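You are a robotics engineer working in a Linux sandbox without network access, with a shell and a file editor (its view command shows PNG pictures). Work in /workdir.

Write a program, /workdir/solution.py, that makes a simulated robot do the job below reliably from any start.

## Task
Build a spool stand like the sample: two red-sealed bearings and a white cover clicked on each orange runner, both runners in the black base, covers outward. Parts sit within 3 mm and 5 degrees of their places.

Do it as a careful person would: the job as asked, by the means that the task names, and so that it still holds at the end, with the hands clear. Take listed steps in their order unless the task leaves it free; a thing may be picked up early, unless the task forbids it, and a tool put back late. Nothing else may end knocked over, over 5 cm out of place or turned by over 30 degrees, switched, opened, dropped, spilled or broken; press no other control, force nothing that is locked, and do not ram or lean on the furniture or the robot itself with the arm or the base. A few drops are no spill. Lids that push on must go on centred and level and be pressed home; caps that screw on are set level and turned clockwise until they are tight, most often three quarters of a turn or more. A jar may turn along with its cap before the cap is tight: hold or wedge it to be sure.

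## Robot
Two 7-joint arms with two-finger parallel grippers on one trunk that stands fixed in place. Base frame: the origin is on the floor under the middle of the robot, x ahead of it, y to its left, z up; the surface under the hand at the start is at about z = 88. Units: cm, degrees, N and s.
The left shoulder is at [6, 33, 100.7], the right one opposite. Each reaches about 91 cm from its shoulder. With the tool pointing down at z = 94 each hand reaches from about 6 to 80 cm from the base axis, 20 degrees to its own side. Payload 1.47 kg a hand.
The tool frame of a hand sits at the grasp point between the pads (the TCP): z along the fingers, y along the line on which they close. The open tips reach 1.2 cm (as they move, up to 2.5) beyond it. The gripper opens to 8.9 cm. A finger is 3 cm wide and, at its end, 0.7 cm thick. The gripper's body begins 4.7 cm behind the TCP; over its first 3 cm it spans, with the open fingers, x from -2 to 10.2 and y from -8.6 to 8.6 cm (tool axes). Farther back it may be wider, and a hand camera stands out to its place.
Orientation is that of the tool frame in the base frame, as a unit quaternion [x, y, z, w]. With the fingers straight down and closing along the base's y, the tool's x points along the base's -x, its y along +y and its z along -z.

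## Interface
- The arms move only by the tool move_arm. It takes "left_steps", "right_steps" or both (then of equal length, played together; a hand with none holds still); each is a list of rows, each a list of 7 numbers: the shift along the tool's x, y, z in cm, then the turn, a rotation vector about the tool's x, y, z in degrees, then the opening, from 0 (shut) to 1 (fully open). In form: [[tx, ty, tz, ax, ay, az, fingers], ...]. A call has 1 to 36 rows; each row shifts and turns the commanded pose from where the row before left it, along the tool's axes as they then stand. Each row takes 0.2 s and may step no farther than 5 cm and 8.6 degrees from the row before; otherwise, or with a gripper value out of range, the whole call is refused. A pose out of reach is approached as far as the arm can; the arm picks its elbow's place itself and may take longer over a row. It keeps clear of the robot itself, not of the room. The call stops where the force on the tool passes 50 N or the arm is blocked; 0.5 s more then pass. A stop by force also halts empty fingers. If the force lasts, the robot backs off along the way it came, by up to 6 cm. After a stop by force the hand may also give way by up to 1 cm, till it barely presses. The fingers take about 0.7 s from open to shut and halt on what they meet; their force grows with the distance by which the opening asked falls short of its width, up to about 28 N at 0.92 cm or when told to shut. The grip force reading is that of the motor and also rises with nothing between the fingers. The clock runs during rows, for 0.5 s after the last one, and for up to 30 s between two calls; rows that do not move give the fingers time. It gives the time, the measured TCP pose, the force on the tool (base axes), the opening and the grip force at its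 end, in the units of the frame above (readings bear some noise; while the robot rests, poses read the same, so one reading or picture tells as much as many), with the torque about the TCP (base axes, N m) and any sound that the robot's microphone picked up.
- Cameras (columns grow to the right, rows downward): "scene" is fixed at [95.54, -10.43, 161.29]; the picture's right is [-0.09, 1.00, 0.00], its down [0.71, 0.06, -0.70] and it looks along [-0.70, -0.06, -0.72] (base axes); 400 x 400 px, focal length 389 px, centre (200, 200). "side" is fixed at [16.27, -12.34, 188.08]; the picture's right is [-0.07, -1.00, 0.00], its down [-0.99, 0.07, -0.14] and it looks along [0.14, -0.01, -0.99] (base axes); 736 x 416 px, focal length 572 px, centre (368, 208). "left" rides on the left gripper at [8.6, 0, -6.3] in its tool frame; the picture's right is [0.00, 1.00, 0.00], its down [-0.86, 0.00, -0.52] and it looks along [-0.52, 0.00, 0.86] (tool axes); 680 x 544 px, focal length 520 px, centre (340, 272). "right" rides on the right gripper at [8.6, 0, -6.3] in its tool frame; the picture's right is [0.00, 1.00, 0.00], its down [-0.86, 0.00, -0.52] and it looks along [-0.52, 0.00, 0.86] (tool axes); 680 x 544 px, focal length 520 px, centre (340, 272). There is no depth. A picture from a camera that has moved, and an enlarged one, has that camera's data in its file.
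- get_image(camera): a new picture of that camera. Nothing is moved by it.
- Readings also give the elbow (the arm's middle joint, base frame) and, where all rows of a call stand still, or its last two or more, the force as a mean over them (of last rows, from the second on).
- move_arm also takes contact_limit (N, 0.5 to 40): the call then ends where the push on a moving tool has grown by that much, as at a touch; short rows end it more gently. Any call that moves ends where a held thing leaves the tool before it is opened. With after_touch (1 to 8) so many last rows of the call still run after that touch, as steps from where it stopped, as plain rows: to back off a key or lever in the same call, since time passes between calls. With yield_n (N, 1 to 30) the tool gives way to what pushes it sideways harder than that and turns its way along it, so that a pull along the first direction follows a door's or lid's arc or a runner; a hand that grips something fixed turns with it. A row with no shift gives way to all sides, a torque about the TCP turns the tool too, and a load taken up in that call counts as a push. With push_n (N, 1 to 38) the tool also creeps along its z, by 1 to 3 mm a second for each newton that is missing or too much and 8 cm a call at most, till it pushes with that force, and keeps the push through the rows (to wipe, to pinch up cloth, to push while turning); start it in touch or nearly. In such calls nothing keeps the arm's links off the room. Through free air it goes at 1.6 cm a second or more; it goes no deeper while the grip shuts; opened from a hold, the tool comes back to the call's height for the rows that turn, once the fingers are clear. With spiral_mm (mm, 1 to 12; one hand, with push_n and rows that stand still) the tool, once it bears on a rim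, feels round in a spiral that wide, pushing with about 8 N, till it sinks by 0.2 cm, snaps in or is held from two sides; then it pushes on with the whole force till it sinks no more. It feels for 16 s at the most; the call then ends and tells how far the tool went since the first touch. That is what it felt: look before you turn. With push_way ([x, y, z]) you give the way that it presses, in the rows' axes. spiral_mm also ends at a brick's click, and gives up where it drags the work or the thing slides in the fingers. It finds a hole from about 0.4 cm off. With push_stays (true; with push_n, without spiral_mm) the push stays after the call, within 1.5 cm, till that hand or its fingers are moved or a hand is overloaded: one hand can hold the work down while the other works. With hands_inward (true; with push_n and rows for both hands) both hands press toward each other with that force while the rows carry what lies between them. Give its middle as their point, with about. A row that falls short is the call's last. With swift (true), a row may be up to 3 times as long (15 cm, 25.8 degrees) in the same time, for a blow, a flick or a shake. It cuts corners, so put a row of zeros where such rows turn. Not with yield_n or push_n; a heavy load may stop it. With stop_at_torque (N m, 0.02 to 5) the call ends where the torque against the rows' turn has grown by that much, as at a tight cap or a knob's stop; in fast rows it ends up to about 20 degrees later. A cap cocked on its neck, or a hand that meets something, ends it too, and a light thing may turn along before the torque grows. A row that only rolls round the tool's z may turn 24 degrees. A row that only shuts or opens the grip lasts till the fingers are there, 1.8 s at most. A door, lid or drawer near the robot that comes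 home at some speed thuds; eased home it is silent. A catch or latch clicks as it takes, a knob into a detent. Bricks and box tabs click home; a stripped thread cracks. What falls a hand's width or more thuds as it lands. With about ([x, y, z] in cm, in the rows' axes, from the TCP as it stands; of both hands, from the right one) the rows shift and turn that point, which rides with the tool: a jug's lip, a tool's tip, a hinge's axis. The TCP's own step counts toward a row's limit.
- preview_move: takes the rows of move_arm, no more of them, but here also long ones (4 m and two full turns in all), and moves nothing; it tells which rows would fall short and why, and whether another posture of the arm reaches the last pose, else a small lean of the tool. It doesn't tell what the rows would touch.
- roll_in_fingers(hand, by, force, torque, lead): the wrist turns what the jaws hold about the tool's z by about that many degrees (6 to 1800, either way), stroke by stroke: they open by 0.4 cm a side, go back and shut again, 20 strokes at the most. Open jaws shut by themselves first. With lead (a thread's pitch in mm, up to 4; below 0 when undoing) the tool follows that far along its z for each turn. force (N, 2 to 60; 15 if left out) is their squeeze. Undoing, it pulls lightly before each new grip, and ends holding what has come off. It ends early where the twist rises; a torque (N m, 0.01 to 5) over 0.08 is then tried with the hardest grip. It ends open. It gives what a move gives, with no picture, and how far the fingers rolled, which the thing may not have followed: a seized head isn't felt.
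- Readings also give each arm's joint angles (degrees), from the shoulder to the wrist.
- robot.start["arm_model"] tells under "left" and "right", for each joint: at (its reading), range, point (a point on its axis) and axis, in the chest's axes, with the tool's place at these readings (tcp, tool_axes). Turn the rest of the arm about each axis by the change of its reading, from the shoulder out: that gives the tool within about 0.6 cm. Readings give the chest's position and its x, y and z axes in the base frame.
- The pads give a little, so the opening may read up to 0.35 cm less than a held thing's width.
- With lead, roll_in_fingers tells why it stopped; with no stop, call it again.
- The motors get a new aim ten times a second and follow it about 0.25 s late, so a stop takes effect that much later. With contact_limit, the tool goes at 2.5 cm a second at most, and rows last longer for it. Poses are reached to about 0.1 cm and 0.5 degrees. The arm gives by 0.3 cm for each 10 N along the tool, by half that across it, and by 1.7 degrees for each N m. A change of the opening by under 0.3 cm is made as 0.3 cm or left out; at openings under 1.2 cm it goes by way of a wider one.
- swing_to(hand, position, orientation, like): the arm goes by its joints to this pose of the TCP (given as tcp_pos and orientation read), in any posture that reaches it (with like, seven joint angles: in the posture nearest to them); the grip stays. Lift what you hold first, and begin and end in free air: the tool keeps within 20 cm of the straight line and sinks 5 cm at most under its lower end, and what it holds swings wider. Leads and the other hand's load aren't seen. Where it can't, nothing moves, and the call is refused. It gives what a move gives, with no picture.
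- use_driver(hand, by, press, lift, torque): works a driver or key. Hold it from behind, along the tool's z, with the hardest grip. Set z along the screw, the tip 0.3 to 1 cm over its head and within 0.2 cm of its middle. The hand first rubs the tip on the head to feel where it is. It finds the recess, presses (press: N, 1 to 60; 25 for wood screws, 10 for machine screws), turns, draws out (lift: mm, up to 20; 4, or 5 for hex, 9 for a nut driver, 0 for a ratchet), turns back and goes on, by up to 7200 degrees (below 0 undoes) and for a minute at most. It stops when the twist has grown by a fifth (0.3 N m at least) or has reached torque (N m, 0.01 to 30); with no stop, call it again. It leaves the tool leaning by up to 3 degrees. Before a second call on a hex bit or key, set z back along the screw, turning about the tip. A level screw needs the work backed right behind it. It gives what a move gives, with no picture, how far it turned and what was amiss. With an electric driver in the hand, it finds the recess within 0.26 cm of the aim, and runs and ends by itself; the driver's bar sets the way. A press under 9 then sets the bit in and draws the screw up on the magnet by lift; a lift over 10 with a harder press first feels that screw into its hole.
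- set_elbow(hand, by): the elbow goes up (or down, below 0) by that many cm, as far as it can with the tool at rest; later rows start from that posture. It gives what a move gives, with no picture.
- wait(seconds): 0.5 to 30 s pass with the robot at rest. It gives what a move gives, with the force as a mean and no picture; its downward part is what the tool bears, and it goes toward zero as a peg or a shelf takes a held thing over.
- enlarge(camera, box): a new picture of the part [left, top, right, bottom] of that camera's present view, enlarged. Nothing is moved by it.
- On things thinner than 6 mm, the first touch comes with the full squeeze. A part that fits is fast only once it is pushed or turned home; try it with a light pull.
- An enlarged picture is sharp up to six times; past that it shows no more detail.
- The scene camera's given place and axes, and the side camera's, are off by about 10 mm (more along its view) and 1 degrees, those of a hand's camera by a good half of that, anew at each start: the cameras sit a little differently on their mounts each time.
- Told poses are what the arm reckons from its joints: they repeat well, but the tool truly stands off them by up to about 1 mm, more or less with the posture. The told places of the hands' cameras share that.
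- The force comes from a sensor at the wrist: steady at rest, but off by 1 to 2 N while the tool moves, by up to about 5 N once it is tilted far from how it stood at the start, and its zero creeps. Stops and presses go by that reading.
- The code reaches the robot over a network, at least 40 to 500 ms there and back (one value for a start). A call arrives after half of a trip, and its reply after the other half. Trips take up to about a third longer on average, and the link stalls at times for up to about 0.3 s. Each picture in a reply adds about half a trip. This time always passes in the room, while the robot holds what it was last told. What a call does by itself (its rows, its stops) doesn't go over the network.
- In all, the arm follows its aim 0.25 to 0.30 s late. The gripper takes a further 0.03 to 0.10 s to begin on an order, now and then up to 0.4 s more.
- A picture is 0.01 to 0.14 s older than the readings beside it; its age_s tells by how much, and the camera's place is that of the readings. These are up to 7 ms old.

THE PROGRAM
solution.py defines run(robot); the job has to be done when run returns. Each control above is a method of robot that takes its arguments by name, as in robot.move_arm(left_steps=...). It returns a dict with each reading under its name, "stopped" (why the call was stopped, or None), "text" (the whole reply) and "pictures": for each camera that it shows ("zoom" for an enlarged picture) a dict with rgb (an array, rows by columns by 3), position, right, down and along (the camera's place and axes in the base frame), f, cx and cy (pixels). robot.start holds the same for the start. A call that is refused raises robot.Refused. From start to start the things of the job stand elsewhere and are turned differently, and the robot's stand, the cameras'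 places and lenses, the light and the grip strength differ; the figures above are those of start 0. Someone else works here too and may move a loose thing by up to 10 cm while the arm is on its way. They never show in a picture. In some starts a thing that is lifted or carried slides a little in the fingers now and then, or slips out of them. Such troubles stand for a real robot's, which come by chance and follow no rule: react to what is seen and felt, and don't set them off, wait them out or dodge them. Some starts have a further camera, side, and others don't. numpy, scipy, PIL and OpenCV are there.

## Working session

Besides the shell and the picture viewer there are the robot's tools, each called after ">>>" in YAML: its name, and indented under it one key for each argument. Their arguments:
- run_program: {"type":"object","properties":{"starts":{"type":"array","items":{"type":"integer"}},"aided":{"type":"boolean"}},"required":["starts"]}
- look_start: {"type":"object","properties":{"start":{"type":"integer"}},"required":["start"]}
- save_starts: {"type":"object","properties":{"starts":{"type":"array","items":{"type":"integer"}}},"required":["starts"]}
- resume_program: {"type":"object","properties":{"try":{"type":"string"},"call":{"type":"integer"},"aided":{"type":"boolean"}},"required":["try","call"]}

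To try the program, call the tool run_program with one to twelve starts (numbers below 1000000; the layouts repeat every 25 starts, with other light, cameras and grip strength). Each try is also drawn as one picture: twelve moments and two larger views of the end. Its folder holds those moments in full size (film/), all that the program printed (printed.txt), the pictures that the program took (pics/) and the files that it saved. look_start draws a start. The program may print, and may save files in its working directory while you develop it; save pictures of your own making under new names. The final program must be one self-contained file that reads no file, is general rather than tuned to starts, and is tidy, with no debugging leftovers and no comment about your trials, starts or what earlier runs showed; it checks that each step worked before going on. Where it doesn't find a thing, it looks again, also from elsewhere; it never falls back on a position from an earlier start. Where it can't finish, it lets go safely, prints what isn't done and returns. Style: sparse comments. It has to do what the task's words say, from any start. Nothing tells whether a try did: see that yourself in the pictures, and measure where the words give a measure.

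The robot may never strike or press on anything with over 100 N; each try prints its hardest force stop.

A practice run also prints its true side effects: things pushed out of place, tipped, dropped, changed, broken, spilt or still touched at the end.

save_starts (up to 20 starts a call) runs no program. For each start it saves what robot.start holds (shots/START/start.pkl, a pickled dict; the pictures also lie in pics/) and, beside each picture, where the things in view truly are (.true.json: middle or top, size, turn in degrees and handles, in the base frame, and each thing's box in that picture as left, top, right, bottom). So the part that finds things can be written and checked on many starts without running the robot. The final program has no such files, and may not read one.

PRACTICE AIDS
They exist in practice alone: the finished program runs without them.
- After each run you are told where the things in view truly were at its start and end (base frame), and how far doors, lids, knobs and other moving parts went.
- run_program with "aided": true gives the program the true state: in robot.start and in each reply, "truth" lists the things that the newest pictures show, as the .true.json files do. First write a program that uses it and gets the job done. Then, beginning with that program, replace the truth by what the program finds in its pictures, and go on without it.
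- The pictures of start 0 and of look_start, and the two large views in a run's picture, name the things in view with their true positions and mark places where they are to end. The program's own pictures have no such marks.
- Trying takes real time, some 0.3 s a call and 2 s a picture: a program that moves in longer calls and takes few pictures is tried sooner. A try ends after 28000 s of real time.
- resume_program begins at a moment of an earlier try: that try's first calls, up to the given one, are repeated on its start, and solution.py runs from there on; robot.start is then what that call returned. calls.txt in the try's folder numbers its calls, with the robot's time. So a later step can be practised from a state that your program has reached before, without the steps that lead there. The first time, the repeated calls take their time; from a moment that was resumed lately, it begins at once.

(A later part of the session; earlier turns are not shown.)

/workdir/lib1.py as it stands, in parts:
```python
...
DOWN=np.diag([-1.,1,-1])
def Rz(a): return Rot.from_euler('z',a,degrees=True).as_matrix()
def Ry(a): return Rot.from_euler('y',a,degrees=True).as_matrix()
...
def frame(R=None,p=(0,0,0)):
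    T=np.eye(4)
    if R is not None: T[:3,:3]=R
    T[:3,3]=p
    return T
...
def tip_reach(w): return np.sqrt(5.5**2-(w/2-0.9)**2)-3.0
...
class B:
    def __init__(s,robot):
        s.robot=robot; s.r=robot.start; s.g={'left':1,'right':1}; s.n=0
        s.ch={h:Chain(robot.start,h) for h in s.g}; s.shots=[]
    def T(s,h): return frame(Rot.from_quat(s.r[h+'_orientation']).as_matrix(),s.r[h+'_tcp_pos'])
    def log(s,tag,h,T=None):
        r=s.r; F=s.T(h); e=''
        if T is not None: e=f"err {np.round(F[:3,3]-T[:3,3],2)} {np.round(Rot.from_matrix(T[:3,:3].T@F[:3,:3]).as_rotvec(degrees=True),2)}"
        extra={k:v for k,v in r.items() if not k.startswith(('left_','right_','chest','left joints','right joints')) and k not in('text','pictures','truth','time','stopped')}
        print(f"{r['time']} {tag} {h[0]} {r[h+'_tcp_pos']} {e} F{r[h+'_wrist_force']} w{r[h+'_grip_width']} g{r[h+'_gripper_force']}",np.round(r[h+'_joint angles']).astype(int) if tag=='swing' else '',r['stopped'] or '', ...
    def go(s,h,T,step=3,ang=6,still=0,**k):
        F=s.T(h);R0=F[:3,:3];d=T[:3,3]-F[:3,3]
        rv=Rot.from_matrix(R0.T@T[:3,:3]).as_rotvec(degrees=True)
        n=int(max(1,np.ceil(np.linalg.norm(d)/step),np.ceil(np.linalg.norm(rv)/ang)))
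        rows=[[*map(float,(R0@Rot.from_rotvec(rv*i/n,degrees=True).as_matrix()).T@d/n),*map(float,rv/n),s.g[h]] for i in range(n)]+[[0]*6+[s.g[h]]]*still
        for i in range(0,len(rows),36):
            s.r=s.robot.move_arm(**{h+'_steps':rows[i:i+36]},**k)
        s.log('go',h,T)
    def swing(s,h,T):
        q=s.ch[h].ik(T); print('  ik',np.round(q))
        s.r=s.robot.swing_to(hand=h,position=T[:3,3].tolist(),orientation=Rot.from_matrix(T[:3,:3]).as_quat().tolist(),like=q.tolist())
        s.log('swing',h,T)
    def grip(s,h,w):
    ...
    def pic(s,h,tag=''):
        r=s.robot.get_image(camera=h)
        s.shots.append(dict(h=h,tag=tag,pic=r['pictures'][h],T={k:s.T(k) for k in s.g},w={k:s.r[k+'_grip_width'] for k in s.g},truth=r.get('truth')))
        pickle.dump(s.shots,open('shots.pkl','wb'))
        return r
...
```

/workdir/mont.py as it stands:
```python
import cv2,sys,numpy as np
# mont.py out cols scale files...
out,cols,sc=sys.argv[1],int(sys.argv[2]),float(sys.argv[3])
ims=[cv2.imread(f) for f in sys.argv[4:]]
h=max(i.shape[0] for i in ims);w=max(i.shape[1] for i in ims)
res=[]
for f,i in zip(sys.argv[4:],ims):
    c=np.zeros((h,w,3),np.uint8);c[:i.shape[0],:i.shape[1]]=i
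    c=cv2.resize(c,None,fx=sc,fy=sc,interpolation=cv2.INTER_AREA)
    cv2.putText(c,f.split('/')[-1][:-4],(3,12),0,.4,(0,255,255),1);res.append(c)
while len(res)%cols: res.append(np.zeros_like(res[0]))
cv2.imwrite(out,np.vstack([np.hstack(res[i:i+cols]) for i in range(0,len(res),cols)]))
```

```bash
cd /workdir/runs/004_start2; sed -e "s/stopped in row.*/STOP/" printed.txt | head -52; ls pics | grep png | tr '\n' ' '; python3 ../../mont.py ../../v/m.png 4 0.6 $(ls pics/*left.png | sed -n '2p;4p;5,10p;17,18p;20p;22p')
```

```text
  ik [  6. -36.   0. 127.  -0.  89.   6.]
4.0 swing r [35.0, -29.99, 109.99] err [ 0.    0.01 -0.01] [ 0.23 -0.23 -0.  ] F[0.1, -0.1, 0.3] w8.88 g0.1 [  5 -36   0 127   0  89   6]  
  ik [ 42. -19.   0. 131.   0.  68.  12.]
7.8 swing l [34.05, 7.95, 100.04] err [ 0.05 -0.05  0.04] [-0.09 -0.33 -0.09] F[0.0, -0.1, -0.1] w8.88 g0.1 [ 39 -19   3 131   1  69  11]  
8.7 grip 8.9 l [34.05, 7.95, 100.05]  F[-0.1, -0.2, 0.1] w8.88 g0.0   
10.2 go l [32.06, 6.05, 89.73] err [ 0.06  0.05 -0.07] [ 0.04  0.46 -0.02] F[-0.3, 0.2, 0.1] w8.88 g0.1   
13.2 go l [32.02, 6.01, 89.21] err [0.02 0.01 0.51] [-0.12 -0.1   0.1 ] F[-0.3, 0.1, 0.9] w8.88 g0.1  STOP
14.2 go l [31.99, 6.02, 92.96] err [-0.01  0.02 -0.04] [-0.23  0.02  0.1 ] F[0.1, -0.3, -0.3] w8.88 g0.0   
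15.5 grip 4 l [31.99, 6.05, 92.97]  F[0.0, 0.0, -0.2] w3.95 g0.1   
16.4 go l [31.98, 5.93, 91.04] err [-0.02 -0.07  0.05] [ 0.12  0.1  -0.02] F[0.1, 0.0, 0.0] w3.95 g0.0   
19.3 go l [31.95, 5.97, 90.38] err [-0.05 -0.03  0.49] [ 0.11 -0.01 -0.02] F[0.0, 0.0, 0.2] w3.95 g0.0  STOP
20.1 go l [32.03, 6.0, 93.1] err [0.03 0.   0.1 ] [-0.36 -0.2  -0.02] F[0.3, -0.1, 0.2] w3.95 g0.1   
21.6 grip 2.2 l [32.02, 6.01, 92.97]  F[0.1, -0.1, -0.1] w2.15 g0.0   
22.5 go l [31.98, 6.02, 91.16] err [-0.02  0.02  0.06] [ 0.11 -0.01 -0.02] F[-0.1, 0.0, 0.3] w2.15 g0.1   
25.3 go l [32.01, 6.0, 90.49] err [0.01 0.   0.49] [ 0.11 -0.01 -0.02] F[-0.2, 0.1, 0.5] w2.15 g0.0  STOP
26.1 go l [32.01, 5.99, 93.0] err [ 0.01 -0.01  0.  ] [ 0.01  0.11 -0.02] F[-0.1, 0.1, 0.0] w2.15 g0.1   
27.2 grip 0 l [32.01, 5.99, 92.99]  F[0.0, 0.2, -0.2] w0.0 g23.0   
28.1 go l [31.97, 6.04, 90.97] err [-0.03  0.04 -0.06] [-0.35 -0.08 -0.02] F[0.0, 0.0, 0.1] w0.0 g22.6   
31.4 go l [32.0, 6.0, 90.42] err [0.   0.   0.49] [ 0.02  0.23 -0.02] F[-0.1, 0.0, 0.5] w0.0 g22.8  STOP
32.4 go l [31.98, 6.0, 93.0] err [-0.02  0.    0.  ] [ 0.01  0.11 -0.02] F[0.1, 0.3, 0.2] w0.0 g22.6   
33.6 grip 3.4 l [32.0, 5.96, 93.01]  F[-0.1, 0.0, 0.0] w3.4 g0.0   
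36.9 go l [39.11, 2.87, 96.58] err [ 0.01 -0.03 -0.07] [-0.24 -0.1   0.35] F[0.1, 0.1, 0.2] w3.4 g0.1   
38.2 go l [39.05, 2.92, 90.7] err [-0.05  0.02  0.05] [-0.16 -0.01 -0.29] F[-0.1, 0.0, 0.2] w3.4 g0.0   
39.5 grip 0 l [39.09, 2.96, 90.61]  F[0.1, 0.1, 0.1] w2.15 g27.9   
40.5 go l [39.08, 2.93, 95.72] err [-0.02  0.03  0.07] [ 0.33 -0.14  0.19] F[0.0, 0.0, -0.2] w2.15 g27.4   
42.0 go l [45.64, 8.82, 96.48] err [ 0.02  0.01 -0.02] [-0.1   0.24 -0.22] F[0.0, -0.3, 0.2] w2.15 g28.0   
43.3 go l [45.54, 8.75, 93.13] err [-0.08 -0.06 -0.07] [-0.1   0.24 -0.22] F[0.1, -0.1, 0.0] w2.15 g27.9   
44.1 go l [45.72, 8.85, 93.23] err [0.1  0.04 0.03] [ 0.11 -0.4   0.35] F[-0.2, 0.1, -0.2] w2.15 g27.9   
47.8 go l [45.59, 8.83, 91.44] err [-0.03  0.02  0.24] [-0.24 -0.1  -0.22] F[-0.1, 0.9, 4.6] w2.15 g27.9   
   truth red-sealed bearing [45.6, 8.8, 89.2] 96.0 0 [88.8, 89.5]
65.1 push 20 l [45.61, 9.08, 91.38]  F[-1.6, -2.0, 8.8] w2.15 g28.2   {'the left tool went since the first touch': [-0.05, 0.26, -0.08]}
67.0 grip 3.2 l [45.58, 9.12, 91.37]  F[0.0, 0.0, 0.1] w3.15 g0.1   
68.3 go l [45.64, 9.01, 96.96] err [ 0.02  0.2  -0.54] [-0.3  -0.34  0.35] F[0.2, 0.1, -0.3] w3.15 g0.0   
   truth red-sealed bearing [45.6, 9.0, 89.2] 97.0 0 [88.8, 89.6]
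   truth runner [45.4, 13.5, 89.1] -109.0 0 [88.0, 90.2]
69.9 grip 3.4 l [45.62, 9.05, 97.0]  F[0.1, 0.0, -0.1] w3.48 g0.2   
72.5 go l [49.34, 2.84, 96.66] err [ 0.04 -0.06  0.01] [0.11 0.05 0.23] F[0.0, 0.3, 0.3] w3.48 g0.0   
74.0 go l [49.29, 2.91, 90.71] err [-0.01  0.01  0.06] [ 0.11  0.05 -0.03] F[0.0, -0.2, 0.4] w3.48 g0.1   
75.1 grip 0 l [49.27, 2.95, 90.68]  F[-0.1, 0.0, 0.3] w2.15 g27.9   
76.2 go l [49.34, 2.92, 95.59] err [ 0.04  0.02 -0.06] [-0.26  0.01 -0.03] F[0.1, 0.1, -0.3] w2.15 g27.6   
78.1 go l [48.19, 16.79, 96.51] err [-0.03 -0.01  0.01] [-0.11 -0.05 -0.03] F[-0.2, 0.0, -0.4] w2.15 g28.1   
79.4 go l [48.2, 16.76, 93.23] err [-0.02 -0.04  0.03] [ 0.26 -0.01 -0.03] F[-0.1, 0.0, 0.1] w2.15 g27.7   
80.2 go l [48.3, 16.83, 93.21] err [0.08 0.03 0.01] [ 0.26 -0.01 -0.03] F[-0.1, 0.1, -0.1] w2.15 g27.3   
82.5 go l [48.29, 16.74, 92.87] err [ 0.07 -0.06  1.67] [-0.26  0.01  0.08] F[0.2, 0.2, 0.4] w2.15 g27.7  STOP
   truth red-sealed bearing [48.3, 16.7, 90.6] 44.0 1 [90.2, 90.9]
100.0 push 20 l [48.02, 16.7, 92.86]  F[-0.2, -2.7, 9.0] w2.15 g27.9   {'the left tool went since the first touch': [-0.33, -0.02, -0.01]}
101.4 grip 3.2 l [48.02, 16.73, 92.86]  F[0.1, 0.0, 0.0] w3.15 g0.0   
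102.5 go l [48.01, 17.04, 96.88] err [-0.21  0.24 -0.62] [-0.9   0.36 -0.8 ] F[-0.1, 0.1, 0.1] w3.15 g0.0   
   truth red-sealed bearing [47.9, 15.0, 89.2] -119.0 180 [88.8, 89.5]
   truth runner [45.2, 13.5, 89.1] -109.0 0 [88.0, 90.2]
103.8 grip 5 l [48.05, 17.01, 96.91]  F[-0.2, 0.1, -0.1] w4.95 g0.0   
108.7 go l [42.4, -3.97, 98.46] err [ 0.   -0.07 -0.09] [ 0.11 -0.01  0.11] F[0.1, 0.1, 0.1] w4.95 g0.1   
000_left.png 000_right.png 000_scene.png 000_side.png 006_left.png 012_left.png 018_left.png 024_left.png 031_left.png 035_left.png 038_left.png 041_left.png 044_left.png 049_left.png 053_left.png 057_left.png 060_left.png 063_left.png 065_left.png 070_left.png 074_left.png 078_left.png 081_left.png 084_left.png 086_left.png 091_left.png 
```

View /workdir/v/m.png

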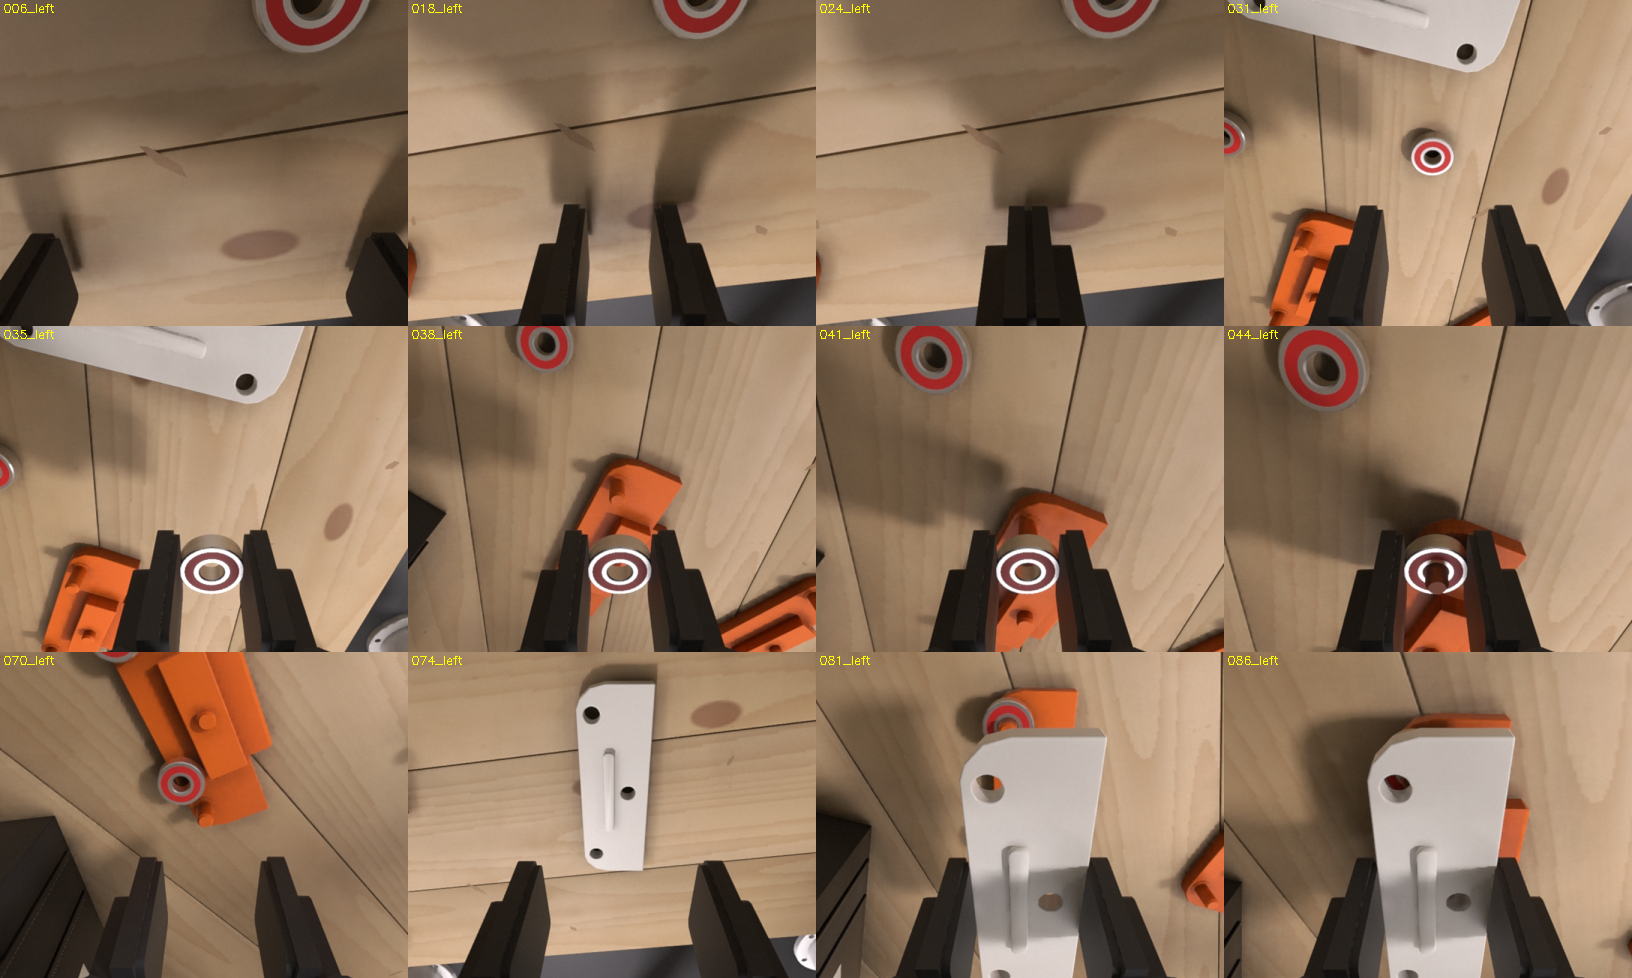

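```bash
cd /workdir; python3 - <<'E'
s=open('lib1.py').read()
s=s.replace("s.shots=[]\n","s.shots=[]; s.cmd={h:s.T(h) for h in s.g}\n")
s=s.replace("F=s.T(h);R0=F[:3,:3];d=","F=s.cmd[h];R0=F[:3,:3];d=")
s=s.replace("        s.log('go',h,T)","        s.cmd[h]=s.T(h) if s.r['stopped'] else T\n        s.log('go',h,T)")
s=s.replace("        s.log('swing',h,T)","        s.cmd[h]=T;s.log('swing',h,T)")
s=s.replace("r['stopped'] or '',extra or ''","(r['stopped'] or '')[:70],extra or ''").replace("'right joints')","'right joints','stopped')")
open('lib1.py','w').write(s)
E
cat lib1.py > solution.py; cat >> solution.py <<'E'
def run(robot):
    b=B(robot); h='left'
    def wait(T,n=2):
        for i in range(n): b.r=robot.wait(seconds=.5); b.log('  wait',h,T)
    T=frame(Rz(150)@DOWN,(44,8,100))
    b.swing(h,T);wait(T)
    for d in ((5,0,0),(0,0,-4),(-5,3,0)):
        T=frame(p=d)@T; b.go(h,T);wait(T)
        b.go(h,T);b.go(h,T,still=3)
    for d in ((.03,0,0),(.03,0,0),(.1,0,0),(0,.1,0),(0,0,-.3),(0,0,-.3),(0,0,1),(0,0,-1)):
        T=frame(p=d)@T; print(d,end=' ');b.go(h,T)
    for d in ((0,0,1),(0,0,-1))*2:
        T=frame(p=d)@T; print(d,'slow',end=' ');b.go(h,T,step=.1)
    for d in ((0,0,1),(0,0,-1))*2:
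        T=frame(p=d)@T; print(d,'slowc',end=' ');b.go(h,T,step=.1,contact_limit=5)
    for d in ((0,4,3),(0,-4,-3))*2:
        T=frame(p=d)@T; print(d,'still',end=' ');b.go(h,T,still=4)
    print(' '*3000)
E
```

```text
(no output)
```

>>> run_program:
  starts: [8]

```text
start 8: the program ran to its end; ended at 59 s after 38 calls; force stops 0; side effects: none; picture: runs/005_start8/film.png
truly, at the start (base frame, cm): stand base middle [68.3, -8.3, 88.7], turned -6.0 degrees; runner middle [55.9, 10.2, 89.1], turned -100.0 degrees; red-sealed bearing middle [55.6, -4.1, 88.3], turned 67.0 degrees; red-sealed bearing middle [65.5, -22.5, 88.3], turned -140.0 degrees; runner middle [69.4, 10.7, 89.1], turned -100.0 degrees; red-sealed bearing middle [68.5, -34.3, 88.3], turned -32.0 degrees; red-sealed bearing middle [55.0, -9.6, 88.3], turned 102.0 degrees; runner cover middle [56.6, -21.3, 88.5], turned -87.0 degrees; runner cover middle [76.1, -22.8, 88.5], turned -100.0 degrees
truly, at the end (base frame, cm): stand base middle [68.3, -8.3, 88.7], turned -6.0 degrees; runner middle [55.9, 10.2, 89.1], turned -100.0 degrees; red-sealed bearing middle [55.6, -4.1, 88.3], turned 67.0 degrees; red-sealed bearing middle [65.5, -22.5, 88.3], turned -140.0 degrees; runner middle [69.4, 10.7, 89.1], turned -100.0 degrees; red-sealed bearing middle [68.5, -34.3, 88.3], turned -32.0 degrees; red-sealed bearing middle [55.0, -9.6, 88.3], turned 102.0 degrees; runner cover middle [56.6, -21.3, 88.5], turned -87.0 degrees; runner cover middle [76.1, -22.8, 88.5], turned -100.0 degrees; spares case latch middle [80.6, 22.0, 96.5], slid to 0.0 (shut 0.0, open 2.6); blue plug middle [54.6, 49.9, 88.5], turned -90.0 degrees; spares case lid middle [86.6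, 17.7, 97.7], turned to -0.0 degrees (shut 0.0, open 96.0); spares case middle [86.4, 17.9, 92.4], turned -125.0 degrees
truly, parts that move: spares case latch slides from 0 (shut) to 26 (open) mm: 0 at the start, 0 to 0 on the way, 0 at the end; spares case lid turns from 0 (shut) to 96 (open) degrees: -0 at the start, -0 to -0 on the way, -0 at the end
```

```bash
cd /workdir; sed -e 's/ F\[.*//' $(ls -d runs/* | tail -1)/printed.txt | head -n -1
```

```text
  ik [ 33.  -4.   0. 116.  -0.  68.   3.]
3.7 swing l [44.06, 7.97, 100.01] err [ 0.06 -0.03  0.01] [ 0.22 -0.06 -0.09]
4.9   wait l [44.04, 7.97, 100.01] err [ 0.04 -0.03  0.01] [ 0.22 -0.06  0.02]
6.0   wait l [44.04, 7.97, 100.0] err [ 0.04 -0.03  0.  ] [ 0.22 -0.06  0.02]
7.1 go l [49.04, 7.99, 99.99] err [ 0.04 -0.01 -0.01] [ 0.08 -0.14  0.02]
8.2   wait l [49.0, 7.98, 99.99] err [ 0.   -0.02 -0.01] [ 0.22 -0.06  0.02]
9.4   wait l [49.0, 7.98, 99.98] err [ 0.   -0.02 -0.02] [ 0.22 -0.06  0.02]
10.3 go l [49.0, 7.98, 99.98] err [ 0.   -0.02 -0.02] [ 0.22 -0.06  0.02]
11.7 go l [49.0, 7.98, 99.98] err [ 0.   -0.02 -0.02] [ 0.22 -0.06  0.02]
12.8 go l [49.02, 7.98, 96.0] err [ 0.02 -0.02  0.  ] [ 0.22 -0.06  0.02]
13.9   wait l [49.02, 7.99, 96.02] err [ 0.02 -0.01  0.02] [ 0.22 -0.06  0.02]
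15.1   wait l [49.02, 7.99, 96.02] err [ 0.02 -0.01  0.02] [ 0.22 -0.06  0.02]
16.0 go l [49.02, 7.99, 96.02] err [ 0.02 -0.01  0.02] [ 0.22 -0.06  0.02]
17.4 go l [49.02, 7.99, 96.02] err [ 0.02 -0.01  0.02] [ 0.22 -0.06  0.02]
18.7 go l [44.0, 11.04, 95.99] err [ 0.    0.04 -0.01] [0.14 0.08 0.02]
19.8   wait l [44.02, 11.01, 95.99] err [ 0.02  0.01 -0.01] [ 0.22 -0.06  0.02]
20.9   wait l [44.02, 11.01, 95.99] err [ 0.02  0.01 -0.01] [ 0.22 -0.06  0.02]
21.8 go l [44.02, 11.01, 95.99] err [ 0.02  0.01 -0.01] [ 0.22 -0.06  0.02]
23.3 go l [44.02, 11.01, 95.99] err [ 0.02  0.01 -0.01] [ 0.22 -0.06  0.02]
(0.03, 0, 0) 24.2 go l [44.02, 11.01, 95.99] err [-0.01  0.01 -0.01] [ 0.22 -0.06  0.02]
(0.03, 0, 0) 25.0 go l [44.02, 11.01, 95.99] err [-0.04  0.01 -0.01] [ 0.22 -0.06  0.02]
(0.1, 0, 0) 25.9 go l [44.13, 10.98, 95.98] err [-0.03 -0.02 -0.02] [ 0.22 -0.06  0.02]
(0, 0.1, 0) 26.8 go l [44.21, 11.13, 95.99] err [ 0.05  0.03 -0.01] [ 0.22 -0.06  0.02]
(0, 0, -0.3) 27.7 go l [44.19, 11.11, 95.66] err [ 0.03  0.01 -0.04] [ 0.22 -0.06  0.02]
(0, 0, -0.3) 28.5 go l [44.18, 11.11, 95.36] err [ 0.02  0.01 -0.04] [ 0.22 -0.06  0.02]
(0, 0, 1) 29.4 go l [44.15, 11.14, 96.39] err [-0.01  0.04 -0.01] [ 0.22 -0.06  0.02]
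(0, 0, -1) 30.3 go l [44.16, 11.14, 95.35] err [-0.    0.04 -0.05] [ 0.22 -0.06  0.02]
(0, 0, 1) slow 33.0 go l [44.15, 11.12, 96.37] err [-0.01  0.02 -0.03] [ 0.22 -0.06  0.02]
(0, 0, -1) slow 35.6 go l [44.19, 11.08, 95.41] err [ 0.03 -0.02  0.01] [ 0.22 -0.06  0.02]
(0, 0, 1) slow 38.3 go l [44.13, 11.12, 96.46] err [-0.03  0.02  0.06] [ 0.22 -0.06  0.02]
(0, 0, -1) slow 41.0 go l [44.17, 11.08, 95.39] err [ 0.01 -0.02 -0.01] [ 0.22 -0.06  0.02]
(0, 0, 1) slowc 43.6 go l [44.15, 11.13, 96.43] err [-0.01  0.03  0.03] [ 0.22 -0.06  0.02]
(0, 0, -1) slowc 46.3 go l [44.16, 11.09, 95.35] err [-0.   -0.01 -0.05] [ 0.22 -0.06  0.02]
(0, 0, 1) slowc 49.0 go l [44.18, 11.08, 96.37] err [ 0.02 -0.02 -0.03] [ 0.22 -0.06  0.02]
(0, 0, -1) slowc 51.7 go l [44.19, 11.08, 95.37] err [ 0.03 -0.02 -0.03] [ 0.22 -0.06  0.02]
(0, 4, 3) still 53.6 go l [44.17, 15.11, 98.36] err [ 0.01  0.01 -0.04] [ 0.22 -0.06  0.02]
(0, -4, -3) still 55.4 go l [44.18, 11.12, 95.4] err [0.02 0.02 0.  ] [ 0.22 -0.06  0.02]
(0, 4, 3) still 57.3 go l [44.14, 15.07, 98.35] err [-0.02 -0.03 -0.05] [ 0.22 -0.06  0.02]
(0, -4, -3) still 59.2 go l [44.18, 11.12, 95.34] err [ 0.02  0.02 -0.06] [ 0.22 -0.06  0.02]
```

```bash
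cd /workdir
cat lib1.py > solution.py; cat >> solution.py <<'E'
def run(robot):
    import builtins
    b=B(robot); b.log=lambda *a:0
    globals()['print']=lambda *a,**k:0
    seen={}
    def cam(p,yaw,tilt): 
        R=Rz(yaw)@Ry(-tilt-31)@Rz(180)@DOWN
        return frame(R,np.array(p)-R@[8.6,0,-6.3])
    for h,y in(('left',12),('right',-24)): b.swing(h,cam((42,y,130),0,0))
    for h,y in(('left',12),('right',-24)):
        for x,t in((42,0),(48,28)):
            b.go(h,cam((x,y,130),0,t),still=2)
            for t in b.pic(h,'survey')['truth']: seen[t['name'],tuple(t['centre'])]=t
    park={'left':frame(Rz(180)@DOWN,(30,35,112)),'right':frame(Rz(180)@DOWN,(30,-35,112))}
    b.swing('right',park['right'])
    for h,name,sy in(('left','runner',33),('right','runner cover',-33)):
        c=min((np.array(k[1]) for k in seen if k[0]==name),key=lambda c:np.hypot(c[0]-6,c[1]-sy))
        az=np.degrees(np.arctan2(c[1]-sy,c[0]-6))
        for i,(dy,z,off) in enumerate(((-135,100,(0,2)),(-45,104,(0,-3)),(45,100,(3,-2)),(135,104,(3,3)),(0,98,(2,0)))):
            R=Rz(180+az+dy)@DOWN
            T=frame(R,np.array([c[0],c[1],z])-R@[*off,0])
            if i==0:b.swing(h,T)
            b.go(h,T,ang=8,still=3);b.pic(h,'cal')
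        b.swing(h,park[h])
E
```

```text
(no output)
```

>>> run_program:
  starts: [0,1,5,10,16,21]
  aided: true

```text
start 0: the program ran to its end; ended at 67 s after 35 calls; force stops 0; side effects: pressed on right wall with the arm or base; picture: runs/006_start0/film.png
truly, at the start (base frame, cm): stand base middle [40.3, -16.2, 88.7], turned 86.0 degrees; runner middle [29.6, -0.4, 89.1], turned -116.0 degrees; red-sealed bearing middle [31.6, -43.3, 88.3], turned 8.0 degrees; red-sealed bearing middle [27.3, 17.2, 88.3], turned 62.0 degrees; runner middle [44.8, 10.0, 89.1], turned -91.0 degrees; red-sealed bearing middle [37.9, -1.5, 88.3], turned -121.0 degrees; red-sealed bearing middle [29.1, -14.8, 88.3], turned 55.0 degrees; runner cover middle [28.6, -24.6, 88.5], turned 41.0 degrees; runner cover middle [54.6, -18.4, 88.5], turned -14.0 degrees; spares case latch middle [55.6, 17.0, 96.5], slid to 0.0 (shut 0.0, open 2.6); spares case lid middle [61.6, 12.7, 97.7], turned to -0.0 degrees (shut 0.0, open 96.0); sample stand middle [40.7, -47.0, 90.8], turned -110.0 degrees; spares case middle [61.4, 12.9, 92.4], turned -125.0 degrees; printer door middle [74.3, -2.1, 105.3], turned to 57.1 degrees (shut 0.0, open 100.0); black fan duct middle [71.6, -9.7, 90.2], turned -99.0 degrees; printed pulley middle [64.5, -31.2, 88.5], turned -90.0 degrees
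truly, at the end (base frame, cm): stand base middle [40.3, -16.2, 88.7], turned 86.0 degrees; runner middle [29.6, -0.4, 89.1], turned -116.0 degrees; red-sealed bearing middle [31.6, -43.3, 88.3], turned 8.0 degrees; red-sealed bearing middle [27.3, 17.2, 88.3], turned 62.0 degrees; runner middle [44.8, 10.0, 89.1], turned -91.0 degrees; red-sealed bearing middle [37.9, -1.5, 88.3], turned -121.0 degrees; red-sealed bearing middle [29.1, -14.8, 88.3], turned 55.0 degrees; runner cover middle [28.6, -24.6, 88.5], turned 41.0 degrees; runner cover middle [54.6, -18.4, 88.5], turned -14.0 degrees; sample stand middle [40.7, -47.0, 90.8], turned -110.0 degrees; spares case latch middle [55.6, 17.0, 96.5], slid to 0.0 (shut 0.0, open 2.6); steel parts dish middle [63.5, 36.5, 90.1], turned -90.0 degrees; spares case lid middle [61.6, 12.7, 97.7], turned to -0.0 degrees (shut 0.0, open 96.0); printed pulley middle [64.5, -31.2, 88.5], turned -90.0 degrees; ball bearing middle [66.3, -40.4, 88.3], turned -90.0 degrees; printed pulley middle [66.0, -27.0, 88.5], turned -90.0 degrees
truly, parts that move: spares case latch slides from 0 (shut) to 26 (open) mm: 0 at the start, 0 to 0 on the way, 0 at the end; spares case lid turns from 0 (shut) to 96 (open) degrees: -0 at the start, -0 to -0 on the way, -0 at the end; printer door turns from 0 (shut) to 100 (open) degrees: 57.1 at the start, 57.1 to 57.1 on the way, 57.1 at the end

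start 1: the program ran to its end; ended at 65 s after 35 calls; force stops 0; side effects: none; picture: runs/006_start1/film.png
truly, at the start (base frame, cm): stand base middle [67.1, -10.5, 88.7], turned -150.0 degrees; runner middle [53.5, 0.9, 89.1], turned 64.0 degrees; red-sealed bearing middle [54.5, -9.3, 88.3], turned -112.0 degrees; red-sealed bearing middle [82.0, -1.3, 88.3], turned -41.0 degrees; runner middle [63.0, 7.6, 89.1], turned -88.0 degrees; red-sealed bearing middle [49.1, -15.2, 88.3], turned 158.0 degrees; red-sealed bearing middle [69.3, 8.0, 88.3], turned 156.0 degrees; runner cover middle [54.1, -27.1, 88.5], turned -105.0 degrees; runner cover middle [67.8, -28.0, 88.5], turned 33.0 degrees
truly, at the end (base frame, cm): stand base middle [67.1, -10.5, 88.7], turned -150.0 degrees; runner middle [53.5, 0.9, 89.1], turned 64.0 degrees; red-sealed bearing middle [54.5, -9.3, 88.3], turned -112.0 degrees; red-sealed bearing middle [82.0, -1.3, 88.3], turned -41.0 degrees; runner middle [63.0, 7.6, 89.1], turned -88.0 degrees; red-sealed bearing middle [49.1, -15.2, 88.3], turned 158.0 degrees; red-sealed bearing middle [69.3, 8.0, 88.3], turned 156.0 degrees; runner cover middle [54.1, -27.1, 88.5], turned -105.0 degrees; runner cover middle [67.8, -28.0, 88.5], turned 33.0 degrees; sample stand middle [60.9, -42.9, 90.8], turned -119.0 degrees
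truly, parts that move: spares case latch slides from 0 (shut) to 26 (open) mm: 0 at the start, 0 to 0 on the way, 0 at the end; spares case lid turns from 0 (shut) to 96 (open) degrees: -0 at the start, -0 to -0 on the way, -0 at the end

start 5: the program ran to its end; ended at 64 s after 35 calls; force stops 0; side effects: none; picture: runs/006_start5/film.png
truly, at the start (base frame, cm): stand base middle [80.0, -11.2, 88.7], turned 56.0 degrees; runner middle [56.0, -0.3, 89.1], turned -96.0 degrees; red-sealed bearing middle [54.6, 8.9, 88.3], turned -9.0 degrees; red-sealed bearing middle [70.2, -15.7, 88.3], turned 168.0 degrees; runner middle [62.8, 13.8, 89.1], turned -107.0 degrees; red-sealed bearing middle [65.3, -1.3, 88.3], turned -129.0 degrees; red-sealed bearing middle [56.6, -12.9, 88.3], turned 72.0 degrees; runner cover middle [53.2, -32.3, 88.5], turned -68.0 degrees; runner cover middle [72.4, -24.4, 88.5], turned 157.0 degrees
truly, at the end (base frame, cm): stand base middle [80.0, -11.2, 88.7], turned 56.0 degrees; runner middle [56.0, -0.3, 89.1], turned -96.0 degrees; red-sealed bearing middle [54.6, 8.9, 88.3], turned -9.0 degrees; red-sealed bearing middle [70.2, -15.7, 88.3], turned 168.0 degrees; runner middle [62.8, 13.8, 89.1], turned -107.0 degrees; red-sealed bearing middle [65.3, -1.3, 88.3], turned -129.0 degrees; red-sealed bearing middle [56.6, -12.9, 88.3], turned 72.0 degrees; runner cover middle [53.2, -32.3, 88.5], turned -68.0 degrees; runner cover middle [72.4, -24.4, 88.5], turned 157.0 degrees; blue plug middle [54.7, 49.9, 88.5], turned -90.0 degrees; sample stand middle [66.9, -41.6, 90.8], turned -123.0 degrees
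truly, parts that move: spares case latch slides from 0 (shut) to 26 (open) mm: 0 at the start, 0 to 0 on the way, 0 at the end; spares case lid turns from 0 (shut) to 96 (open) degrees: -0 at the start, -0 to -0 on the way, -0 at the end; printer door turns from 0 (shut) to 100 (open) degrees: 57.1 at the start, 57.1 to 57.1 on the way, 57.1 at the end

start 10: the program ran to its end; ended at 73 s after 35 calls; force stops 0; side effects: none; picture: runs/006_start10/film.png
truly, at the start (base frame, cm): stand base middle [68.0, -7.0, 88.7], turned -90.0 degrees; runner middle [79.9, -4.3, 89.1], turned 87.0 degrees; red-sealed bearing middle [70.1, -20.4, 88.3], turned 159.0 degrees; red-sealed bearing middle [64.1, 17.9, 88.3], turned -20.0 degrees; runner middle [57.8, 1.8, 89.1], turned -90.0 degrees; red-sealed bearing middle [57.0, -8.4, 88.3], turned -169.0 degrees; red-sealed bearing middle [52.5, -15.1, 88.3], turned -139.0 degrees; runner cover middle [53.6, -26.5, 88.5], turned -84.0 degrees; runner cover middle [62.3, -22.4, 88.5], turned 66.0 degrees
truly, at the end (base frame, cm): stand base middle [68.0, -7.0, 88.7], turned -90.0 degrees; runner middle [79.9, -4.3, 89.1], turned 87.0 degrees; red-sealed bearing middle [70.1, -20.4, 88.3], turned 159.0 degrees; red-sealed bearing middle [64.1, 17.9, 88.3], turned -20.0 degrees; runner middle [57.8, 1.8, 89.1], turned -90.0 degrees; red-sealed bearing middle [57.0, -8.4, 88.3], turned -169.0 degrees; red-sealed bearing middle [52.5, -15.1, 88.3], turned -139.0 degrees; runner cover middle [53.6, -26.5, 88.5], turned -84.0 degrees; runner cover middle [62.3, -22.4, 88.5], turned 66.0 degrees; blue plug middle [54.7, 49.9, 88.5], turned -90.0 degrees; sample stand middle [68.2, -38.5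, 90.8], turned -138.0 degrees
truly, parts that move: spares case latch slides from 0 (shut) to 26 (open) mm: 0 at the start, 0 to 0 on the way, 0 at the end; spares case lid turns from 0 (shut) to 96 (open) degrees: -0 at the start, -0 to -0 on the way, -0 at the end; printer door turns from 0 (shut) to 100 (open) degrees: 57.1 at the start, 57.1 to 57.1 on the way, 57.1 at the end

start 16: the program ran to its end; ended at 72 s after 35 calls; force stops 0; side effects: none; picture: runs/006_start16/film.png
truly, at the start (base frame, cm): stand base middle [55.4, -5.8, 88.7], turned -178.0 degrees; runner middle [35.0, 7.5, 89.1], turned 51.0 degrees; red-sealed bearing middle [44.9, -3.9, 88.3], turned -177.0 degrees; red-sealed bearing middle [39.2, -7.8, 88.3], turned 49.0 degrees; runner middle [47.4, 15.2, 89.1], turned -79.0 degrees; red-sealed bearing middle [37.9, -17.1, 88.3], turned -8.0 degrees; red-sealed bearing middle [33.4, -10.6, 88.3], turned 29.0 degrees; runner cover middle [40.5, -26.7, 88.5], turned -93.0 degrees; runner cover middle [49.1, -17.8, 88.5], turned 122.0 degrees; spares case latch middle [60.6, 22.0, 96.5], slid to 0.0 (shut 0.0, open 2.6); spares case lid middle [66.6, 17.7, 97.7], turned to -0.0 degrees (shut 0.0, open 96.0); spares case middle [66.4, 17.9, 92.4], turned -125.0 degrees; sample stand middle [42.6, -41.6, 90.8], turned -129.0 degrees; printer door middle [79.3, 2.9, 105.3], turned to 57.1 degrees (shut 0.0, open 100.0)
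truly, at the end (base frame, cm): stand base middle [55.4, -5.8, 88.7], turned -178.0 degrees; runner middle [35.0, 7.5, 89.1], turned 51.0 degrees; red-sealed bearing middle [44.9, -3.9, 88.3], turned -177.0 degrees; red-sealed bearing middle [39.2, -7.8, 88.3], turned 49.0 degrees; runner middle [47.4, 15.2, 89.1], turned -79.0 degrees; red-sealed bearing middle [37.9, -17.1, 88.3], turned -8.0 degrees; red-sealed bearing middle [33.4, -10.6, 88.3], turned 29.0 degrees; runner cover middle [40.5, -26.7, 88.5], turned -93.0 degrees; runner cover middle [49.1, -17.8, 88.5], turned 122.0 degrees; sample stand middle [42.6, -41.6, 90.8], turned -129.0 degrees; blue plug middle [34.6, 49.9, 88.5], turned -90.0 degrees; spares case latch middle [60.6, 22.0, 96.5], slid to 0.0 (shut 0.0, open 2.6); spares case lid middle [66.6, 17.7, 97.7], turned to -0.0 degrees (shut 0.0, open 96.0)
truly, parts that move: spares case latch slides from 0 (shut) to 26 (open) mm: 0 at the start, 0 to 0 on the way, 0 at the end; spares case lid turns from 0 (shut) to 96 (open) degrees: -0 at the start, -0 to -0 on the way, -0 at the end; printer door turns from 0 (shut) to 100 (open) degrees: 57.1 at the start, 57.1 to 57.1 on the way, 57.1 at the end

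start 21: the program ran to its end; ended at 64 s after 35 calls; force stops 0; side effects: none; picture: runs/006_start21/film.png
truly, at the start (base frame, cm): stand base middle [81.3, -6.0, 88.7], turned 104.0 degrees; runner middle [55.7, 11.1, 89.1], turned 81.0 degrees; red-sealed bearing middle [54.0, -20.7, 88.3], turned -108.0 degrees; red-sealed bearing middle [51.2, -6.3, 88.3], turned 175.0 degrees; runner middle [64.7, 8.2, 89.1], turned -80.0 degrees; red-sealed bearing middle [65.1, -6.0, 88.3], turned -57.0 degrees; red-sealed bearing middle [68.9, -14.6, 88.3], turned -18.0 degrees; runner cover middle [57.8, -14.3, 88.5], turned -175.0 degrees; runner cover middle [65.4, -24.2, 88.5], turned 170.0 degrees; sample stand middle [61.1, -38.2, 90.8], turned -98.0 degrees
truly, at the end (base frame, cm): stand base middle [81.3, -6.0, 88.7], turned 104.0 degrees; runner middle [55.7, 11.1, 89.1], turned 81.0 degrees; red-sealed bearing middle [54.0, -20.7, 88.3], turned -108.0 degrees; red-sealed bearing middle [51.2, -6.3, 88.3], turned 175.0 degrees; runner middle [64.7, 8.2, 89.1], turned -80.0 degrees; red-sealed bearing middle [65.1, -6.0, 88.3], turned -57.0 degrees; red-sealed bearing middle [68.9, -14.6, 88.3], turned -18.0 degrees; runner cover middle [57.8, -14.3, 88.5], turned -175.0 degrees; runner cover middle [65.4, -24.2, 88.5], turned 170.0 degrees; sample stand middle [61.1, -38.2, 90.8], turned -98.0 degrees
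truly, parts that move: spares case latch slides from 0 (shut) to 26 (open) mm: 0 at the start, 0 to 0 on the way, 0 at the end; spares case lid turns from 0 (shut) to 96 (open) degrees: -0 at the start, -0 to -0 on the way, -0 at the end; printer door turns from 0 (shut) to 100 (open) degrees: 57.1 at the start, 57.1 to 57.1 on the way, 57.1 at the end
```

```bash
cd /workdir; ls runs; python3 mont.py v/m.png 4 0.55 $(for d in $(ls -d runs/* | tail -6 | head -4); do ls $d/pics/*.png | grep -v /000_ | head -4; done)
```

```text
003_start0
004_start2
005_start8
006_start0
006_start1
006_start10
006_start16
006_start21
006_start5
```

View /workdir/v/m.png

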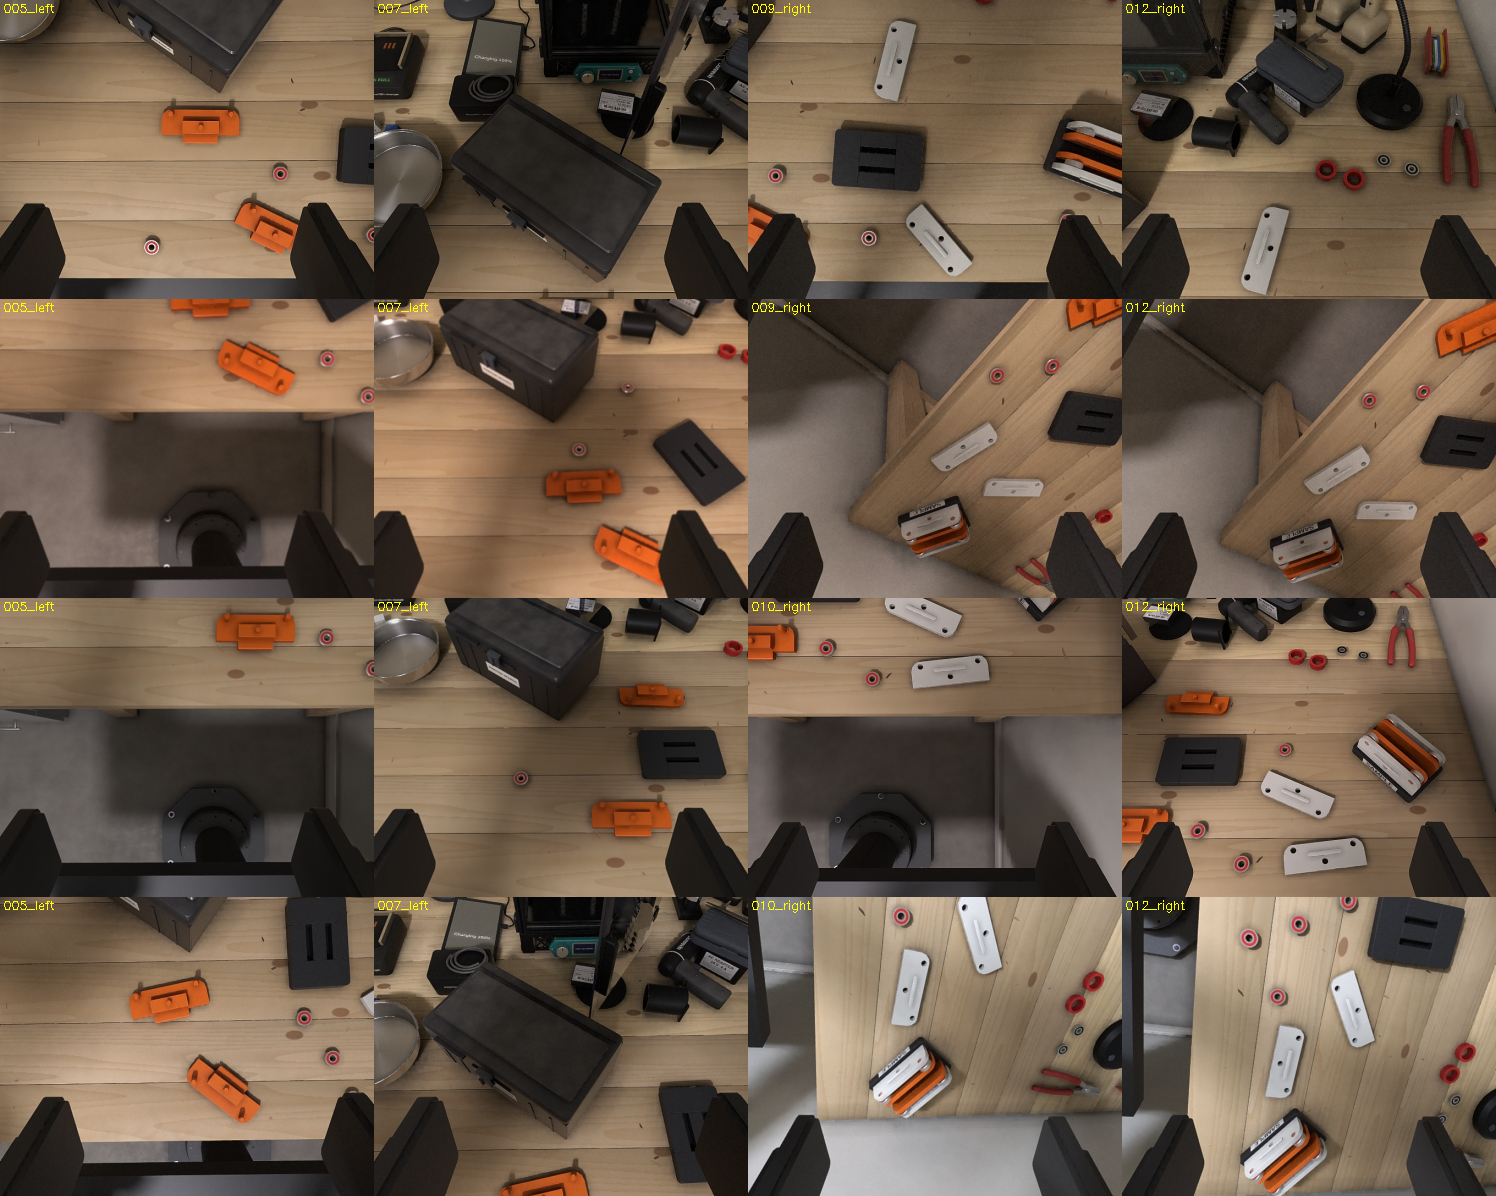

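```bash
cd /workdir; head -3 runs/006_start0/calls.txt runs/006_start1/calls.txt | tr '\n' ';'; cat > t.py <<'E'
from lib1 import *
import glob,json,cv2
def proj(p,X):
    d=np.array(X)-p['position'];z=d@p['along'];return p['cx']+p['f']*(d@p['right'])/z,p['cy']+p['f']*(d@p['down'])/z
data=[]
for s in range(25):
    d=pickle.load(open(f'shots/{s}/start.pkl','rb'))
    for h in('left','right'): data.append((d['pictures'][h],json.load(open(f'shots/{s}/pics/000_{h}.true.json'))['things']))
for f in glob.glob('runs/006*/shots.pkl'):
    for s in pickle.load(open(f,'rb')): data.append((s['pic'],s['truth']))
st={}
for p,th in data:
    im=cv2.GaussianBlur(p['rgb'].astype(np.float32),(0,0),1.0);L=np.log(im+6)
    F=np.dstack([L[...,0]-L[...,1],L[...,1]-L[...,2],L[...,1]])
    m=(F[...,0]>.08)&(F[...,0]<.5)&(F[...,1]>.15)&(F[...,1]<.55)
    if m.mean()<.05: print('little wood',m.mean());continue
    w=np.median(F[m],0); st.setdefault('wood abs',[]).append(w)
    for t in th:
        if t['name'] not in('runner','runner cover','stand base','red-sealed bearing'):continue
        R=Rz(t['yaw']);c=np.array(t['centre'])
        for nm,o in {'runner':[('R',(0,0,.5)),('R',(3.5,.3,0))],'runner cover':[('C',(3.5,-.4,.3)),('C',(-3.5,-.4,.3)),('W',(0,3.3,-.5)),('W',(0,-3.3,-.5))],'stand base':[('B',(4,0,.8)),('B',(-4,0,.8)),('W',(0,6.2,-.7)),('W',(0,-6.2,-.7))],'red-sealed bearing':[('b',(0,0,.4))]}[t['name']]:
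            u,v=map(int,proj(p,c+R@o))
            if 15<u<665 and 15<v<370:
                f=F[v,u]
                if nm=='b':
                    q=F[v-15:v+15,u-15:u+15].reshape(-1,3);f=q[np.argsort(q[:,0]-q[:,1])[-40]]
                st.setdefault(nm,[]).append(f-w)
                if nm in 'CB': st.setdefault(nm+' abs',[]).append(f)
for k,v in sorted(st.items()):
    v=np.array(v);v=np.c_[v,v[:,0]-v[:,1],v[:,0]+v[:,1]]
    print(k,len(v),*[f'{n}{np.round(np.percentile(v[:,i],[0,3,50,97,100]).astype(float),2)}' for i,n in enumerate(('a','b','L','a-b','a+b'))])
E
python3 t.py; python3 mont.py v/m.png 5 0.45 $(for d in runs/006_start{1,10}; do ls $d/pics/*.png | grep -v /000_ | tail -10; done)
```

```text
==> runs/006_start0/calls.txt <==;1 4.4 s swing_to;2 7.6 s swing_to;3 8.9 s move_arm;;==> runs/006_start1/calls.txt <==;1 4.5 s swing_to;2 6.7 s swing_to;3 7.9 s move_arm;B 51 a[-0.18 -0.17 -0.14 -0.12 -0.11] b[-0.3  -0.28 -0.26 -0.22 -0.21] L[-1.47 -1.27 -1.07 -0.87 -0.79] a-b[0.06 0.06 0.12 0.15 0.18] a+b[-0.43 -0.42 -0.4  -0.35 -0.34]
B abs 51 a[-0.05 -0.03  0.03  0.1   0.11] b[-0.08 -0.08 -0.01  0.07  0.08] L[3.26 3.51 3.8  4.   4.01] a-b[-0.03 -0.03  0.05  0.1   0.12] a+b[-0.11 -0.11  0.03  0.13  0.14]
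C 174 a[-0.16 -0.15 -0.14 -0.12 -0.12] b[-0.23 -0.22 -0.21 -0.19 -0.15] L[-0.02  0.19  0.35  0.54  0.6 ] a-b[0.02 0.05 0.07 0.08 0.09] a+b[-0.38 -0.37 -0.34 -0.31 -0.27]
C abs 174 a[-0.06 -0.01  0.04  0.09  0.1 ] b[-0.04 -0.03  0.03  0.08  0.13] L[4.64 4.91 5.17 5.39 5.47] a-b[-0.07 -0.04  0.01  0.04  0.05] a+b[-0.1  -0.04  0.07  0.17  0.19]
R 191 a[0.47 0.5  0.6  0.7  0.79] b[0.22 0.28 0.72 0.87 1.15] L[-1.53 -1.05 -0.37 -0.13  0.04] a-b[-0.4  -0.24 -0.11  0.24  0.26] a+b[0.7  0.79 1.33 1.55 1.93]
W 241 a[-0.13 -0.03 -0.    0.03  0.04] b[-0.18 -0.04 -0.    0.04  0.06] L[-0.52 -0.26  0.05  0.25  0.35] a-b[-0.04 -0.02  0.    0.03  0.06] a+b[-0.31 -0.06 -0.    0.07  0.09]
b 170 a[0.2  0.44 0.78 1.11 1.18] b[-0.26 -0.24 -0.18 -0.14 -0.12] L[-1.26 -1.04 -0.67 -0.22  0.18] a-b[0.4  0.6  0.97 1.31 1.39] a+b[-0.05  0.24  0.6   0.92  1.  ]
wood abs 134 a[0.09 0.12 0.17 0.23 0.25] b[0.17 0.18 0.24 0.28 0.33] L[4.52 4.55 4.85 5.11 5.22] a-b[-0.15 -0.1  -0.06 -0.02 -0.01] a+b[0.27 0.3  0.41 0.51 0.53]
```

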